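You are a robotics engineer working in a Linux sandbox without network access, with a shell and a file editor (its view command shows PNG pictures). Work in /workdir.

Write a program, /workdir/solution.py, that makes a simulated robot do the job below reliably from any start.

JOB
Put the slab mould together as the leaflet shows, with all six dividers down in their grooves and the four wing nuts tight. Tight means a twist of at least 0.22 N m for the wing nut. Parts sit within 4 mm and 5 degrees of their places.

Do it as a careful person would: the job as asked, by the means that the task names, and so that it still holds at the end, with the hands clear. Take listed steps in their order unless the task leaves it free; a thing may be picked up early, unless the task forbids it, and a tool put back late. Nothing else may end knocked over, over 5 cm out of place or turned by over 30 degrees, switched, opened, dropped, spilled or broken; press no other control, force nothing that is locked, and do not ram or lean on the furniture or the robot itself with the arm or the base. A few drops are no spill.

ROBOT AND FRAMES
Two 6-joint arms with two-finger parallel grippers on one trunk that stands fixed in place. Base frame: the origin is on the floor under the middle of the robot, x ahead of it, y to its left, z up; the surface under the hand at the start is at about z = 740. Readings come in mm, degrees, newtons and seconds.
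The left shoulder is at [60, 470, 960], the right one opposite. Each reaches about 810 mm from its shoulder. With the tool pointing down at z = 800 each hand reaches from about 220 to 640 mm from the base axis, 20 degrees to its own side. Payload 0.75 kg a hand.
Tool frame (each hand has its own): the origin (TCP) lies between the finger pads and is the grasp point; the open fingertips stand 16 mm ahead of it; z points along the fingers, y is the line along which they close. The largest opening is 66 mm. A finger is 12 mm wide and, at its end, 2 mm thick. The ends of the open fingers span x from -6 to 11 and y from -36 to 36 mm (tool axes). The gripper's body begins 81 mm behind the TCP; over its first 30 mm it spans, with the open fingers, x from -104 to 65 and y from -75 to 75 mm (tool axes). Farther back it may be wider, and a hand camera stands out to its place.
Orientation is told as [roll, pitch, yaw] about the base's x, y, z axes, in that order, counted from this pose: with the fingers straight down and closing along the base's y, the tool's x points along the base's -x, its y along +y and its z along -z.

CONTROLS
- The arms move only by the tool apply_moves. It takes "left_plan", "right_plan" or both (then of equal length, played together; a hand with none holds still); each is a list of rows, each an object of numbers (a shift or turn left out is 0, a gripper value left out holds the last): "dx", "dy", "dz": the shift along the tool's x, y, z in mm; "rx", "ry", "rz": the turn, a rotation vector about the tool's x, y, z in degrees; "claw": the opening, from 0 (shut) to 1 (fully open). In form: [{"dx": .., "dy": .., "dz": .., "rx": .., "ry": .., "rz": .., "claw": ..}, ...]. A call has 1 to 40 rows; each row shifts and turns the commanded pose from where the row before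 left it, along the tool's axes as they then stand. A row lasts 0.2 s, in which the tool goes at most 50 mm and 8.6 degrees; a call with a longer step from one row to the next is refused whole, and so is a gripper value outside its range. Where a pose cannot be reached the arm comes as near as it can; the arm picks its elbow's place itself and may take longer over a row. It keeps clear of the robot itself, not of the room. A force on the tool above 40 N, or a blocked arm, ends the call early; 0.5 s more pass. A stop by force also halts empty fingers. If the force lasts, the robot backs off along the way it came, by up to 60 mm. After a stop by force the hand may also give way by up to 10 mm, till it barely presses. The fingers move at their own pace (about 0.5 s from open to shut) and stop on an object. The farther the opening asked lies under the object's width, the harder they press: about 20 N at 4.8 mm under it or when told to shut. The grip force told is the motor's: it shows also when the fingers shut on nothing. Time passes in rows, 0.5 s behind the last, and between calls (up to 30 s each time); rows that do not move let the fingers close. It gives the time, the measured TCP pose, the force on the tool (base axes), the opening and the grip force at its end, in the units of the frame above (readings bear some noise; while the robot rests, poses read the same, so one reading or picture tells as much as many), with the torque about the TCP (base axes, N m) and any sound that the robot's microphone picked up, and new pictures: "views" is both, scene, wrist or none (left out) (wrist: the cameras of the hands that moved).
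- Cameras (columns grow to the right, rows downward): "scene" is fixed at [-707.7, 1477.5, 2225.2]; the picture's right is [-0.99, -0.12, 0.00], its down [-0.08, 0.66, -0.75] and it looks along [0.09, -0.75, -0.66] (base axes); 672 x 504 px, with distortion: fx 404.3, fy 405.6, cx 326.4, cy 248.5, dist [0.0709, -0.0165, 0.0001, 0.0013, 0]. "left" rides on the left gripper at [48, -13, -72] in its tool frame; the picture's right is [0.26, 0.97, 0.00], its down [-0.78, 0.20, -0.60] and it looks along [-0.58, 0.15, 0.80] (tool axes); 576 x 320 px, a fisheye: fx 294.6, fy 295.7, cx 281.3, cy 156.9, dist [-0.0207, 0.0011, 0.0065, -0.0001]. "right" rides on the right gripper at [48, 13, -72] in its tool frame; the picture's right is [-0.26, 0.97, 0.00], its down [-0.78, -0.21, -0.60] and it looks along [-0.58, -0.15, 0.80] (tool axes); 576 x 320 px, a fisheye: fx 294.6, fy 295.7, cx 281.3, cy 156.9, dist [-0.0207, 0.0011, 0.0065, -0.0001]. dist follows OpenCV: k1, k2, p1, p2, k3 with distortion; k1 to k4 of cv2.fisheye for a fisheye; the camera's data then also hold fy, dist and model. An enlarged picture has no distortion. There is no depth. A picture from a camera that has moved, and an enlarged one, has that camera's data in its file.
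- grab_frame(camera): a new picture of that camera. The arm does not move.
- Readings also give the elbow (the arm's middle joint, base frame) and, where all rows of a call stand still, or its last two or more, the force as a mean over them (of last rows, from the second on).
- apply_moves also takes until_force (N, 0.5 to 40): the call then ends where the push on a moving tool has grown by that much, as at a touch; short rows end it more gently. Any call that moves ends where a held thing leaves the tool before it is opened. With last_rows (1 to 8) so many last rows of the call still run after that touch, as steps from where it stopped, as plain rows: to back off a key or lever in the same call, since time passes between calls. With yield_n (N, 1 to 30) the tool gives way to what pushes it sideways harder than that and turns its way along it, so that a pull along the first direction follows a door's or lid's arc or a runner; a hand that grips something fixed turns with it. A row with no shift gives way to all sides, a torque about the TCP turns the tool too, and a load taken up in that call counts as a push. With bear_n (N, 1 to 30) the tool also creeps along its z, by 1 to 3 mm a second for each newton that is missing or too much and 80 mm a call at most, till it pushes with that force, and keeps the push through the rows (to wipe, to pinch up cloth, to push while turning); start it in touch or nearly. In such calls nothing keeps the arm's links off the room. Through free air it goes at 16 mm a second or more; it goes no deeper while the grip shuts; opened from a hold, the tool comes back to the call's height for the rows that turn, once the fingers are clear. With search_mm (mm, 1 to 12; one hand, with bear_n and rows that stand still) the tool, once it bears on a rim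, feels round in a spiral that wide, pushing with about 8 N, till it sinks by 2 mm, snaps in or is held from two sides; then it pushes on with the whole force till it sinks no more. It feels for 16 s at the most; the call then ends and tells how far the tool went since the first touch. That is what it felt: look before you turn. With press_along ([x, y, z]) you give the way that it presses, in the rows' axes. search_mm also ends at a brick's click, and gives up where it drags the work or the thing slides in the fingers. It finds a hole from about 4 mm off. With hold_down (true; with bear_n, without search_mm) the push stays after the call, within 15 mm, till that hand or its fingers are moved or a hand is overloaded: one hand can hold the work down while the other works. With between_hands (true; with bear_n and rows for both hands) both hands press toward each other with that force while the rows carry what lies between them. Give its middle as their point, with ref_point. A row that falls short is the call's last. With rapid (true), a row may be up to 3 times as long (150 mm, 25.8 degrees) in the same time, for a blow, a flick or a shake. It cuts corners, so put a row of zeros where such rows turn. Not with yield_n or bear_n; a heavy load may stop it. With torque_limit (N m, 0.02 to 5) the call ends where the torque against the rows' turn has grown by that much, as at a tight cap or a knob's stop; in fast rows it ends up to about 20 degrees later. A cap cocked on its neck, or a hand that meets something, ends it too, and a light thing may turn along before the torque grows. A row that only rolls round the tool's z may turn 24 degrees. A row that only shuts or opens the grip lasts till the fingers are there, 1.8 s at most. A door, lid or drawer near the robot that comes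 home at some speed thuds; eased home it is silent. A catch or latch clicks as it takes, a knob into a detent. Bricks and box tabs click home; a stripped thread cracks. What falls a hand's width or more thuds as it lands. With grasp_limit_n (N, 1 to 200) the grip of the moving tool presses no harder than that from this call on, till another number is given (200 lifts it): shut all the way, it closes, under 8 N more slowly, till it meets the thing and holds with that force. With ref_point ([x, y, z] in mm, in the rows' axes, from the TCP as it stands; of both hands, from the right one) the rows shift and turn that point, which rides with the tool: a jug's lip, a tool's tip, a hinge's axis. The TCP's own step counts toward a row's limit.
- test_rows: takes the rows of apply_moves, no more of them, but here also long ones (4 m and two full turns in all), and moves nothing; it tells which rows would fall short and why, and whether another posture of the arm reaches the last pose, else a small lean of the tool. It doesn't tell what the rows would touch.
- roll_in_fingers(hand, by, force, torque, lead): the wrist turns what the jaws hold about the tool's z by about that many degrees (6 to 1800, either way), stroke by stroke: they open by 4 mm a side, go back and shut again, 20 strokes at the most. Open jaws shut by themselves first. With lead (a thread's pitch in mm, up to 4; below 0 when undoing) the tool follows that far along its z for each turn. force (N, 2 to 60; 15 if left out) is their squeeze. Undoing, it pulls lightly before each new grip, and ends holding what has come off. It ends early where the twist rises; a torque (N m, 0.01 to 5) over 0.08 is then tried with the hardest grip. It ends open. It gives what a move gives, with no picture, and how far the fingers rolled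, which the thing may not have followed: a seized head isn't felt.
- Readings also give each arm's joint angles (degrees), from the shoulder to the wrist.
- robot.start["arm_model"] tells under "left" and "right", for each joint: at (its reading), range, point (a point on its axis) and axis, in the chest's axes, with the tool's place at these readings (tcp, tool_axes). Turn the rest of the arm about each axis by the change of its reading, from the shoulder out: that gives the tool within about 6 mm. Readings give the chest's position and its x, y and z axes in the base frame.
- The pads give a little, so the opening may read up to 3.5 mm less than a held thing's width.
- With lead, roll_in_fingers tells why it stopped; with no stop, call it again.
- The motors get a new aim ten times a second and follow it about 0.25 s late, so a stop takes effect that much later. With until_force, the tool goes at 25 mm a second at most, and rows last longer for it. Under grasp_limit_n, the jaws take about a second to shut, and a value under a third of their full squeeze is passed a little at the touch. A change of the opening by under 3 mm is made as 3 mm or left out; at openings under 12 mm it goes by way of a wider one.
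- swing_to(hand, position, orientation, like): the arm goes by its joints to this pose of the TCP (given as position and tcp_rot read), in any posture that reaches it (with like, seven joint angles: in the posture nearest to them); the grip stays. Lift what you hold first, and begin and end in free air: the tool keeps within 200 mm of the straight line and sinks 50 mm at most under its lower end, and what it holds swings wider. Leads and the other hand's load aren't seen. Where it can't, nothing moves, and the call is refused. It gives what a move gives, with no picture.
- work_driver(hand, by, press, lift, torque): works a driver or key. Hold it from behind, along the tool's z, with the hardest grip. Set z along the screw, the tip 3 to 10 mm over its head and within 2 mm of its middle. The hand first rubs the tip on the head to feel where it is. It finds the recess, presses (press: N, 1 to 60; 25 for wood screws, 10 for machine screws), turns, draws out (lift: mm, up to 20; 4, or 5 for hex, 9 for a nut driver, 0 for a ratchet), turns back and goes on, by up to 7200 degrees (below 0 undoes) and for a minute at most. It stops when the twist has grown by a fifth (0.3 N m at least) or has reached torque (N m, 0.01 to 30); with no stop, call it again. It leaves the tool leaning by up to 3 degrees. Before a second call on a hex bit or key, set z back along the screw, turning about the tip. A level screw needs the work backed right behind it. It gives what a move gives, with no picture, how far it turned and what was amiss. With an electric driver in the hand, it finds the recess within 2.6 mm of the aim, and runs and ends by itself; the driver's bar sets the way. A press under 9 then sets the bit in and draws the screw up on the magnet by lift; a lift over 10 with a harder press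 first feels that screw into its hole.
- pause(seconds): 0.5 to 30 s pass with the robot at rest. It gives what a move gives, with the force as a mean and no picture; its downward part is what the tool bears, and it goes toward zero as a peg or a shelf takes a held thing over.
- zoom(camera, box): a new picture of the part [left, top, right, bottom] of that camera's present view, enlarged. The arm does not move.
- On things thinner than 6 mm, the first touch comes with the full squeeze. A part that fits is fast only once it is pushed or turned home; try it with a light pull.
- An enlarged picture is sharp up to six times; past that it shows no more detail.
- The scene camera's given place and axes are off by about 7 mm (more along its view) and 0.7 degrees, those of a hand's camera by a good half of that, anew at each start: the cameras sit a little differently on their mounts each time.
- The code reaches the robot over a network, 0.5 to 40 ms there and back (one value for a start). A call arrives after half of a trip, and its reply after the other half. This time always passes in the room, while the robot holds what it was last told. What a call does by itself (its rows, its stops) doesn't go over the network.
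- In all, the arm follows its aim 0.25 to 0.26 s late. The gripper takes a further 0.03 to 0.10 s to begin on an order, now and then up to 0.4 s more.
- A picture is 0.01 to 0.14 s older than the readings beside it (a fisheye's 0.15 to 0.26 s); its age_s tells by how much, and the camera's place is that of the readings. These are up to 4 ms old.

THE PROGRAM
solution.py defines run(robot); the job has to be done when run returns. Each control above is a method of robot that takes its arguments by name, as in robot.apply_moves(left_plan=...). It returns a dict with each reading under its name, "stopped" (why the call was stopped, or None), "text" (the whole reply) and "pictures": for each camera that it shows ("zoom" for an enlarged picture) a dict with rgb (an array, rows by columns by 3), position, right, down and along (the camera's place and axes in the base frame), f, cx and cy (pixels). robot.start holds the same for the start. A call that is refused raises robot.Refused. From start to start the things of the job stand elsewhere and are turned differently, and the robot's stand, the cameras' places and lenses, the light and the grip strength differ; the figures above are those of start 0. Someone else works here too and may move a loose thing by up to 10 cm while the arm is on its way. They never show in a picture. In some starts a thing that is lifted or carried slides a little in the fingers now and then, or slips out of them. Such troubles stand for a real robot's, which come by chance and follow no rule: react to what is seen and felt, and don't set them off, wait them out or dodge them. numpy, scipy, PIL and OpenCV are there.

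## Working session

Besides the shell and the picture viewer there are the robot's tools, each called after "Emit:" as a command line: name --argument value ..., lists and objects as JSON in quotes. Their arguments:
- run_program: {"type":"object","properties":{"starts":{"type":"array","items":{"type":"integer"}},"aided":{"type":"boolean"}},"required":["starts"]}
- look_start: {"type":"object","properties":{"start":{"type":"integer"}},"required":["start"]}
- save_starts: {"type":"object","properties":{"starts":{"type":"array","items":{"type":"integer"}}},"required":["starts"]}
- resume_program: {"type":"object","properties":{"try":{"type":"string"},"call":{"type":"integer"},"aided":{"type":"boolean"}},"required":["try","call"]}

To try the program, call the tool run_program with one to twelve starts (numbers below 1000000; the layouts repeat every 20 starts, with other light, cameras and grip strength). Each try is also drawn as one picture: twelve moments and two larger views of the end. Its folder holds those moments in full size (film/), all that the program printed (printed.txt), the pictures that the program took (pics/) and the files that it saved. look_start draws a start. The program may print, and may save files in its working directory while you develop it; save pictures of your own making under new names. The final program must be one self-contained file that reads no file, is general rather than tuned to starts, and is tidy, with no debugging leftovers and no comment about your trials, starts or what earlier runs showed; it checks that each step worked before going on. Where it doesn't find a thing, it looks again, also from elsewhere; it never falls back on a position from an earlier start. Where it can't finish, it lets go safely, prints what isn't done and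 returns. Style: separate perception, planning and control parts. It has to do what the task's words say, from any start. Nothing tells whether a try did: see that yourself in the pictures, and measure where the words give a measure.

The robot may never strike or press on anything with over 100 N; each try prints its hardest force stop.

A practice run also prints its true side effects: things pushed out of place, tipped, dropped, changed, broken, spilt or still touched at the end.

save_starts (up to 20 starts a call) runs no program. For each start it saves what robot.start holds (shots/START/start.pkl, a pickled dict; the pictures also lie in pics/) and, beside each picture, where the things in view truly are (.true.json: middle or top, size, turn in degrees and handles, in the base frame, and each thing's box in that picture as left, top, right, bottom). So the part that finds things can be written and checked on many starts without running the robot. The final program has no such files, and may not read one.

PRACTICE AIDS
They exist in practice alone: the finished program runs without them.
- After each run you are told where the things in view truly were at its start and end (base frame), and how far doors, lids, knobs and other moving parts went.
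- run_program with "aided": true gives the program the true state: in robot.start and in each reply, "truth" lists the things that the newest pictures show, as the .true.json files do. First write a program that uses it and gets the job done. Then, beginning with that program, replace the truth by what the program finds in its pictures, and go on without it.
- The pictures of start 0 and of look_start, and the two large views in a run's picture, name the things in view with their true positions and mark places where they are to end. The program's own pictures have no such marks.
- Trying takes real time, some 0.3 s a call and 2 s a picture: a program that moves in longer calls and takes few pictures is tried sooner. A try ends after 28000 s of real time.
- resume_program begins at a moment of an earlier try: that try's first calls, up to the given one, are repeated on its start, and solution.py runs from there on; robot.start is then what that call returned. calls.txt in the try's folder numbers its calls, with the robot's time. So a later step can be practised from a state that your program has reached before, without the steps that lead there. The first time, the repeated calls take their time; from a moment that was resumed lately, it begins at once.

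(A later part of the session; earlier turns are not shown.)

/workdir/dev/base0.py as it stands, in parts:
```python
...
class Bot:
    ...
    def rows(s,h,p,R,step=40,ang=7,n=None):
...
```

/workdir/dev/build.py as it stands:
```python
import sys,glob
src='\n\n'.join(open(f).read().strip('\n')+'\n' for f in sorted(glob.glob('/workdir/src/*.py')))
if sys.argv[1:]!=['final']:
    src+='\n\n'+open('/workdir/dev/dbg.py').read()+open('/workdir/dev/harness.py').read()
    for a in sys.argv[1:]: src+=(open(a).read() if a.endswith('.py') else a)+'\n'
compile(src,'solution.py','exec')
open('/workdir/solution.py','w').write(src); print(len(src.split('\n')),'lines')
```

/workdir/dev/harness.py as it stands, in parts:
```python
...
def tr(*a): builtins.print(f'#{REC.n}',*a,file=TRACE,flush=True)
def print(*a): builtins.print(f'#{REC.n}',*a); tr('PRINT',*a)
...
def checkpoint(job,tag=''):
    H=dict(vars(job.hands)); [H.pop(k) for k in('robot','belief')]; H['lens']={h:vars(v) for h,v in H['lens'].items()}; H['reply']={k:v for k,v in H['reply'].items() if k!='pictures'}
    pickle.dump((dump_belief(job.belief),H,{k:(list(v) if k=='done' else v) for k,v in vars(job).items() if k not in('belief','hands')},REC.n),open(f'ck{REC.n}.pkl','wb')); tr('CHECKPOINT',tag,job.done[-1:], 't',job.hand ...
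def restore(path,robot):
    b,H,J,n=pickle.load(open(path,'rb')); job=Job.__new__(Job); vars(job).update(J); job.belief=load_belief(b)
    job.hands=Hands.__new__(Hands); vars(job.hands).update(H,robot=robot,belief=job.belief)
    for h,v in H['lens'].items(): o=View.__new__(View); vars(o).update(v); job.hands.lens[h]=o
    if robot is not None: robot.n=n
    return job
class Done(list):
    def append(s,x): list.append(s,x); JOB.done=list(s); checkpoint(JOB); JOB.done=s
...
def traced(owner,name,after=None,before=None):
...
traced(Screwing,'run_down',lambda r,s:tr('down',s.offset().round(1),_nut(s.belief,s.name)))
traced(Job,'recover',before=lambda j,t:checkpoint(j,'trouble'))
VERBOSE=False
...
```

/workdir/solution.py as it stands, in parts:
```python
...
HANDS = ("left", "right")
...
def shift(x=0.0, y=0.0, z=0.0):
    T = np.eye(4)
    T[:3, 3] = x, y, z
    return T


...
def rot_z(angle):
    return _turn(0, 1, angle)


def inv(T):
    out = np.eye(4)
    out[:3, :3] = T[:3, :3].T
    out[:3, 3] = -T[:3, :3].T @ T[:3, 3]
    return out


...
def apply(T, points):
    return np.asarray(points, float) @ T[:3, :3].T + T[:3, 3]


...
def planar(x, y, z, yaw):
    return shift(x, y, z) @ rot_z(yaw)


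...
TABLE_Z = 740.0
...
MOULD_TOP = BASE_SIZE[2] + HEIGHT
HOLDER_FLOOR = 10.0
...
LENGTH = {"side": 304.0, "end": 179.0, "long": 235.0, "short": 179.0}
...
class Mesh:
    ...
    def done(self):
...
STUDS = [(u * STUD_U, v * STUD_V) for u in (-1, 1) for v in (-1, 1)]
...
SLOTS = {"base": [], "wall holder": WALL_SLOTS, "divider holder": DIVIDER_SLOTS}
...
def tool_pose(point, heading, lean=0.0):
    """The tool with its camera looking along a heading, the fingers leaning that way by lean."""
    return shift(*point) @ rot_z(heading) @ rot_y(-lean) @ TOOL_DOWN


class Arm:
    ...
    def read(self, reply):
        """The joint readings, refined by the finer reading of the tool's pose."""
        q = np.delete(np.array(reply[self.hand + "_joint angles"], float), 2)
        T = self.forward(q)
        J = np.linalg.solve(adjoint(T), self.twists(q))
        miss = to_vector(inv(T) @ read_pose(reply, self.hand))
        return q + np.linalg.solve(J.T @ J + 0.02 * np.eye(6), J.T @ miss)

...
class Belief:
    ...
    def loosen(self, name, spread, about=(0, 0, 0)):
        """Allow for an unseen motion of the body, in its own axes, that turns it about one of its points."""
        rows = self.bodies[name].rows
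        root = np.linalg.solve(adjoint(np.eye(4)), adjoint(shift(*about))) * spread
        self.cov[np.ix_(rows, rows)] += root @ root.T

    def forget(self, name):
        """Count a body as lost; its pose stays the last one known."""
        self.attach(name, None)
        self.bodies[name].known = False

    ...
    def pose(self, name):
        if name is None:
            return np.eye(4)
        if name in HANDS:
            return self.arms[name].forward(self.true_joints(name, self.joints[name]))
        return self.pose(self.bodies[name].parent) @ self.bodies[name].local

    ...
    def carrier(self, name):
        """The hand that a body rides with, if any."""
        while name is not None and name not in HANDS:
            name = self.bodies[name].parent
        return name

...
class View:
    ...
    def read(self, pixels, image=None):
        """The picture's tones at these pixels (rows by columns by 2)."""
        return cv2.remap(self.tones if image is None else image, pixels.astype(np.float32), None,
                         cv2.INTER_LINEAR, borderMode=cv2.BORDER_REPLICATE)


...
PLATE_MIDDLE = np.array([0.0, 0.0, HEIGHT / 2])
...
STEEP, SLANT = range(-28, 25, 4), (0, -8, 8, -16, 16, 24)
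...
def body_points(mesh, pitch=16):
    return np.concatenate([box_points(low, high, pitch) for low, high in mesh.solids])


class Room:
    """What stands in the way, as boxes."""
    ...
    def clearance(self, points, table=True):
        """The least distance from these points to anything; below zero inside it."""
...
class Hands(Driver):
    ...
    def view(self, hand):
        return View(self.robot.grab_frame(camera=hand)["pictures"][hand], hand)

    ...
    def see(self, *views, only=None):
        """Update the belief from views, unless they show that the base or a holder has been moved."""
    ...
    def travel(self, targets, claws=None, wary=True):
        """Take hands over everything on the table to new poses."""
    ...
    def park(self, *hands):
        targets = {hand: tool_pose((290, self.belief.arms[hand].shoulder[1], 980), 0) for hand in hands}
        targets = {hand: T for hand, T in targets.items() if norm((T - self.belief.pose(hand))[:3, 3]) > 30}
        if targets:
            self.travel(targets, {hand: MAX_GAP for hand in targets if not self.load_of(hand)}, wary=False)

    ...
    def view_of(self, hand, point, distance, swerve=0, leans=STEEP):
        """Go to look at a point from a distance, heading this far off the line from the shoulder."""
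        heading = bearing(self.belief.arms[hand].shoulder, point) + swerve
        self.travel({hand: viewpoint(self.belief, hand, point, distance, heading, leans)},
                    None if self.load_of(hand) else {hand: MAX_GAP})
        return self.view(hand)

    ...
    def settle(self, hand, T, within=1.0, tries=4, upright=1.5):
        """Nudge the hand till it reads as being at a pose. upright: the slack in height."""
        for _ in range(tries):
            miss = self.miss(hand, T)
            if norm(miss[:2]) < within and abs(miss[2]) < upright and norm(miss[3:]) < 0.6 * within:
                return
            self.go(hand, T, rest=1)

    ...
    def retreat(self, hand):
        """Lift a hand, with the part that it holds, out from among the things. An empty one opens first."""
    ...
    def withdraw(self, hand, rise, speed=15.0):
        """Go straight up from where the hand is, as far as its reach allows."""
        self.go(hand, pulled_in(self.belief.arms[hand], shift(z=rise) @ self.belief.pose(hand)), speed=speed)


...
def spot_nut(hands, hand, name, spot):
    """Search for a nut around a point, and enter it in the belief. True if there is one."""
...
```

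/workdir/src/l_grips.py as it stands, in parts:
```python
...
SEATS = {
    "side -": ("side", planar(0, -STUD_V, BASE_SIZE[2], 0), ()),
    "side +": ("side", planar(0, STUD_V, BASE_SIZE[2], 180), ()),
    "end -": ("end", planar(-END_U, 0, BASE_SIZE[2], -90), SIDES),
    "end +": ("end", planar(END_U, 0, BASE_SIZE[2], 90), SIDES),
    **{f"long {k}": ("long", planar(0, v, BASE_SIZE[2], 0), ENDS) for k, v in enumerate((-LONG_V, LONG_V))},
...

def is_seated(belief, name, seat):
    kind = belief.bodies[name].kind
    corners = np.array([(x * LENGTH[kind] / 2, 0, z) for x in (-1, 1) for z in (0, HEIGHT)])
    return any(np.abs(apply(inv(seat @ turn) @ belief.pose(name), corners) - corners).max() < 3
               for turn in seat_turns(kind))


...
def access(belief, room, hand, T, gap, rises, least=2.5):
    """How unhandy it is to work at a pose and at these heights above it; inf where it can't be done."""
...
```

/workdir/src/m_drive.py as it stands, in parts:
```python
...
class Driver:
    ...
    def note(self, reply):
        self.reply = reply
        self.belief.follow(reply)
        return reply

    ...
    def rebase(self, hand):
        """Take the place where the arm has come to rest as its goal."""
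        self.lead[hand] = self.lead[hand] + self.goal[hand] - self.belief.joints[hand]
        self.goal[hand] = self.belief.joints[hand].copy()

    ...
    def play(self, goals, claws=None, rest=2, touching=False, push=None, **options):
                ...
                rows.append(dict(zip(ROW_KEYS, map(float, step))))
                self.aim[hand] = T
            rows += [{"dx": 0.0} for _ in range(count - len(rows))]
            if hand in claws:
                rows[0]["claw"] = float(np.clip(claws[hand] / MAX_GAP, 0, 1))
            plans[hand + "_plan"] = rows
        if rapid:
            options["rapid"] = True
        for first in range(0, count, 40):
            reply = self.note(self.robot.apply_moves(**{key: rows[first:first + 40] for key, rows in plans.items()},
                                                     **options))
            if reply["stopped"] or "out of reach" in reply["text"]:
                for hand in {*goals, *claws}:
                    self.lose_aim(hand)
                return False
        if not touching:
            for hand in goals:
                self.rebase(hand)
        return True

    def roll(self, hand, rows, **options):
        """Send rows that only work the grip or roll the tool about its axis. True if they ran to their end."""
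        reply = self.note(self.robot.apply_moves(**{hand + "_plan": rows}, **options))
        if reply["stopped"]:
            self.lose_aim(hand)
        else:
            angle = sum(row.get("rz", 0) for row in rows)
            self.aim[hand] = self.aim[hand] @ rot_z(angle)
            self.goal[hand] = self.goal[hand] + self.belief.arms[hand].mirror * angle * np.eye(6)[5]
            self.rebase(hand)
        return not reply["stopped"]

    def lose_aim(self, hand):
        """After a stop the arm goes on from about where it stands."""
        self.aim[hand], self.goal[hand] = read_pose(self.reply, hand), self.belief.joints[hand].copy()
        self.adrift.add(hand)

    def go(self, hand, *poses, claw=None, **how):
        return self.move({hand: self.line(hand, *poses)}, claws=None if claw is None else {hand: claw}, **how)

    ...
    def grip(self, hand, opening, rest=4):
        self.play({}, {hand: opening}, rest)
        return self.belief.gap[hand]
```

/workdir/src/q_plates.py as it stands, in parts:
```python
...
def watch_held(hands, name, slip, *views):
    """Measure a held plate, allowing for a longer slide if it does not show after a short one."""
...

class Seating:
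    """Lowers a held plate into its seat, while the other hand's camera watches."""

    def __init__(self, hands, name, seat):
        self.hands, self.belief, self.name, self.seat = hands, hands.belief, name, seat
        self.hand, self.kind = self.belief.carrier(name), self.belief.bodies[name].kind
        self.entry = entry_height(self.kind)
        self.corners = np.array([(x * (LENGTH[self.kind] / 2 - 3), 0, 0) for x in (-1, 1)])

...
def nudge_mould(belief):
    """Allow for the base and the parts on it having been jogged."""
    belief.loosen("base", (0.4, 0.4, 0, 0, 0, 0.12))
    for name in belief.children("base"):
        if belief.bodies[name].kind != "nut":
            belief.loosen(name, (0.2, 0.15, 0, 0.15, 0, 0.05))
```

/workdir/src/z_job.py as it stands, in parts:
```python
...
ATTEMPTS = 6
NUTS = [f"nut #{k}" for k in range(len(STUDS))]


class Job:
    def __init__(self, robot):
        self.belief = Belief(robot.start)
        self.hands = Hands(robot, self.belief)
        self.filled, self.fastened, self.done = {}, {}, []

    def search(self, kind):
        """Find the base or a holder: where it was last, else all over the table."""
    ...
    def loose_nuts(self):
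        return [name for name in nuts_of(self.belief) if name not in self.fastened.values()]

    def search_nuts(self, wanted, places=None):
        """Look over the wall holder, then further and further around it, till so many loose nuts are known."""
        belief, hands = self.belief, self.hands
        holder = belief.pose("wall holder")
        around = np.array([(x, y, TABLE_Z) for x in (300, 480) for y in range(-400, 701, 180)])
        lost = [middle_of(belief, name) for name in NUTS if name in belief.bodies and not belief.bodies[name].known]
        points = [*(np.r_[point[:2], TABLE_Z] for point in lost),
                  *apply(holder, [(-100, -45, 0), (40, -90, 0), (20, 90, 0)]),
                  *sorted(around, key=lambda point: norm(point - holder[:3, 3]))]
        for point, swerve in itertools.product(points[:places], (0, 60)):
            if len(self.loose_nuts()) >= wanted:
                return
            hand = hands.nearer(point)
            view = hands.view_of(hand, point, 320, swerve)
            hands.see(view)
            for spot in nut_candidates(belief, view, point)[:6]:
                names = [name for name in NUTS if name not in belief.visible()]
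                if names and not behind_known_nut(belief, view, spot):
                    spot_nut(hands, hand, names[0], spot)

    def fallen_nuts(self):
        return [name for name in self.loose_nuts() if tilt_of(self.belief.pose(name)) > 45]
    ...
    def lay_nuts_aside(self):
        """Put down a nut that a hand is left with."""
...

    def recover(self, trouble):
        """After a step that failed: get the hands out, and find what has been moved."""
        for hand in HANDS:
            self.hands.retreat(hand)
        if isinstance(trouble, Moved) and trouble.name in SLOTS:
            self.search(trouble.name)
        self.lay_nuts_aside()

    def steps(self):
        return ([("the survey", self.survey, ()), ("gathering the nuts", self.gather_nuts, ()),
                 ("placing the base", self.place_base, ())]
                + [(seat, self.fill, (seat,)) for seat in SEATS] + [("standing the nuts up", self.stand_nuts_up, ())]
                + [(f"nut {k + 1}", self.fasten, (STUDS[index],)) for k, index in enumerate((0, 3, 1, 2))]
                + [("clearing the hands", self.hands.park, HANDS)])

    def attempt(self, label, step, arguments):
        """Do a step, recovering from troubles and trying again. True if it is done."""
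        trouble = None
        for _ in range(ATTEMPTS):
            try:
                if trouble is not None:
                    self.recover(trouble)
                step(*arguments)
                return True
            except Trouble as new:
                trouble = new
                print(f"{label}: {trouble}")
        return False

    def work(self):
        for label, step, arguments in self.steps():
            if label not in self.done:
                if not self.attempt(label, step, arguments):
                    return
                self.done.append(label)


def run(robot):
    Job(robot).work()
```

```bash
cd /workdir; rm -rf src_bak3; cp -r src src_bak3; python3 - <<'EOF'
import re
def sub(f,a,b,n=1):
    s=open(f).read(); assert s.count(a)>=1,(f,a); open(f,'w').write(s.replace(a,b) if n==0 else s.replace(a,b,n))
# refusals
sub('src/m_drive.py','''        for first in range(0, count, 40):
            reply = self.note(self.robot.apply_moves(**{key: rows[first:first + 40] for key, rows in plans.items()},
                                                     **options))
            if reply["stopped"] or "out of reach" in reply["text"]:
''','''        for first in range(0, count, 40):
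            if not self.send({key: rows[first:first + 40] for key, rows in plans.items()}, options):
''')
sub('src/m_drive.py','''    def roll(self, hand, rows, **options):
        """Send rows that only work the grip or roll the tool about its axis. True if they ran to their end."""
        reply = self.note(self.robot.apply_moves(**{hand + "_plan": rows}, **options))
        if reply["stopped"]:
            self.lose_aim(hand)
        else:
            angle = sum(row.get("rz", 0) for row in rows)
            self.aim[hand] = self.aim[hand] @ rot_z(angle)
            self.goal[hand] = self.goal[hand] + self.belief.arms[hand].mirror * angle * np.eye(6)[5]
            self.rebase(hand)
        return not reply["stopped"]
''','''    def send(self, plans, options):
        """True if the rows ran to their end."""
        try:
            reply = self.note(self.robot.apply_moves(**plans, **options))
        except self.robot.Refused:
            return False
        return not reply["stopped"] and "out of reach" not in reply["text"]

    def roll(self, hand, rows, **options):
        """Send rows that only work the grip or roll the tool about its axis. True if they ran to their end."""
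        if not self.send({hand + "_plan": rows}, options):
            self.lose_aim(hand)
            return False
        angle = sum(row.get("rz", 0) for row in rows)
        self.aim[hand] = self.aim[hand] @ rot_z(angle)
        self.goal[hand] = self.goal[hand] + self.belief.arms[hand].mirror * angle * np.eye(6)[5]
        self.rebase(hand)
        return True
''')
# a place to leave a plate
open('src/l_grips.py','a').write('''

def plan_rest(belief, name):
    """A pose in which a held plate can be left: in a free slot, or else on the bare table."""
    hand, body, room = belief.carrier(name), belief.bodies[name], Room(belief)
    points, held = body_points(body.mesh, 10), tool_pose((0, 0, 0), 0) @ body.local
    held = shift(z=TABLE_Z - apply(held, points)[:, 2].min()) @ held
    places = [belief.pose(holder) @ planar(x, y, HOLDER_FLOOR, turn) for holder, slots in SLOTS.items()
              for kind, x, y in slots if kind == body.kind for turn in (0, 180)]
    places += [planar(x, y, 0, turn) @ held for x in (420, 360, 480, 540) for y in range(-400, 701, 50)
               for turn in (0, 45, -45, 90, -90)]
    for T in places:
        if (room.clearance(apply(shift(z=2) @ T, points)) > 0.5
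                and access(belief, room, hand, T @ inv(body.local), body.mesh.high[1] + 20, (0, 45), -1.0) < np.inf):
            return T
    return None
''')
sub('src/q_plates.py','''class Seating:''','''def leave_plate(hands, name, place):
    """Put a held plate down outside its seat."""
    belief = hands.belief
    hand = belief.carrier(name)

    def target(rise):
        return shift(z=rise) @ place @ inv(belief.bodies[name].local)

    hands.travel({hand: target(30)})
    watch_held(hands, name, 1.0, hands.view(hand))
    hands.settle(hand, target(20), 0.8)
    hands.go(hand, target(-1), speed=5, touching=True)
    belief.forget(name)
    hands.grip(hand, belief.gap[hand] + 14)
    hands.withdraw(hand, 60, speed=10)


class Seating:''')
s=open('src/z_job.py').read()
i=s.index('    def recover(self, trouble):')
s=s[:i]+'''    def recover(self, trouble):
        """After a step that failed: get the hands out, and find what has been moved."""
        for hand in HANDS:
            self.hands.retreat(hand)
        if isinstance(trouble, Moved) and trouble.name in SLOTS:
            self.search(trouble.name)
        self.lay_nuts_aside()

    def review(self):
        """Look over the mould from two sides, and strike off what is not in its place."""
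        belief, hands = self.belief, self.hands
        for name in self.filled.values():
            belief.loosen(name, (0.3, 0.3, 1.5, 0.5, 0.7, 0.1), PLATE_MIDDLE)
        for hand in HANDS:
            nudge_mould(belief)
            hands.see(hands.view_of(hand, apply(belief.pose("base"), (0, 0, MOULD_TOP)), 330, 0, SLANT))
            hands.park(hand)
        for seat, name in self.filled.items():
            if seat in self.done and not is_seated(belief, name, belief.pose("base") @ SEATS[seat][1], 4.0):
                self.done.remove(seat)

    def let_go(self):
        """Put down what the hands still hold, and take them away."""
        self.recover(None)
        for name in filter(None, map(self.hands.load_of, HANDS)):
            place = plan_rest(self.belief, name)
            if place is not None:
                leave_plate(self.hands, name, place)
        self.hands.park(*HANDS)

    def steps(self):
        """The steps (label, method, arguments) in the leaflet's order."""
        return ([("survey", self.survey, ()), ("gathering the nuts", self.gather_nuts, ()),
                 ("placing the base", self.place_base, ())]
                + [(seat, self.fill, (seat,)) for seat in SEATS] + [("standing the nuts up", self.stand_nuts_up, ())]
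                + [(label, self.fasten, (stud,)) for label, stud in NUT_SEATS.items()] + [("review", self.review, ())])

    def attempt(self, label, step, arguments=()):
        """Do a step, recovering from troubles and trying again. True if it is done."""
        trouble = None
        for _ in range(ATTEMPTS):
            try:
                if trouble is not None:
                    self.recover(trouble)
                step(*arguments)
                return True
            except Exception as new:
                trouble = new
                print(f"{label}: {trouble}")
        return False

    def work(self):
        for label, step, arguments in self.steps():
            if label in self.done:
                continue
            if self.attempt(label, step, arguments):
                self.done.append(label)
            elif label == "survey" or label in SEATS or not self.attempt("letting go", self.let_go):
                break
        self.attempt("letting go", self.let_go)
        missing = [label for label in (*SEATS, *NUT_SEATS) if label not in self.done]
        print("Not done: " + ", ".join(missing) if missing else "The mould is together and its nuts are tight.")


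def run(robot):
    Job(robot).work()
'''
s=s.replace('''NUTS = [f"nut #{k}" for k in range(len(STUDS))]
''','''NUTS = [f"nut #{k}" for k in range(len(STUDS))]
NUT_SEATS = {f"wing nut {k + 1}": STUDS[index] for k, index in enumerate((0, 3, 1, 2))}
''')
s=s.replace('''        self.filled, self.fastened, self.done = {}, {}, []
''','''        self.filled, self.fastened, self.done = {}, {}, []
        self.vain_searches = 0
''')
s=s.replace('''        for point, swerve in itertools.product(points[:places], (0, 60)):
''','''        for point, swerve in itertools.product(points[:places if self.vain_searches < 2 else 3], (0, 60)):
''')
s=s.replace('''                    spot_nut(hands, hand, names[0], spot)
''','''                    spot_nut(hands, hand, names[0], spot)
        self.vain_searches += places is None and len(self.loose_nuts()) < wanted
''')
open('src/z_job.py','w').write(s)
sub('src/l_grips.py','def is_seated(belief, name, seat):','def is_seated(belief, name, seat, within=3.0):')
sub('src/l_grips.py','- corners).max() < 3\n','- corners).max() < within\n')
sub('dev/harness.py',"traced(Job,'recover',before=lambda j,t:checkpoint(j,'trouble'))","""def _rec(j,t):
    if t is not None:
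        if not isinstance(t,Trouble): print('BUG',''.join(traceback.format_exception(type(t),t,t.__traceback__))[-700:])
        checkpoint(j,'trouble')
traced(Job,'recover',before=_rec)
def _rev(r,j):
    B=j.belief
    for seat,n in j.filled.items():
        c=np.array([(x*LENGTH[B.bodies[n].kind]/2,0,0) for x in(-1,1)]); tr('review',seat,(np.abs(apply(inv(B.pose('base')@SEATS[seat][1])@B.pose(n),c))-np.abs(c)).ravel().round(1))
traced(Job,'review',_rev)""")
sub('dev/harness.py',"job=Job.__new__(Job); vars(job).update(J)","job=Job.__new__(Job); job.vain_searches=0; vars(job).update(J); job.done=[{'the survey':'survey'}.get(x,x) for x in job.done]")
EOF
python3 dev/build.py; python3 -c "import os; os.chdir('/tmp'); import runpy; runpy.run_path('/workdir/solution.py')"; df -h /workdir | tail -1; du -sh runs
```

```text
3201 lines
/dev/vda        252G  4.3G   77G   6% /
2.6G	runs
```

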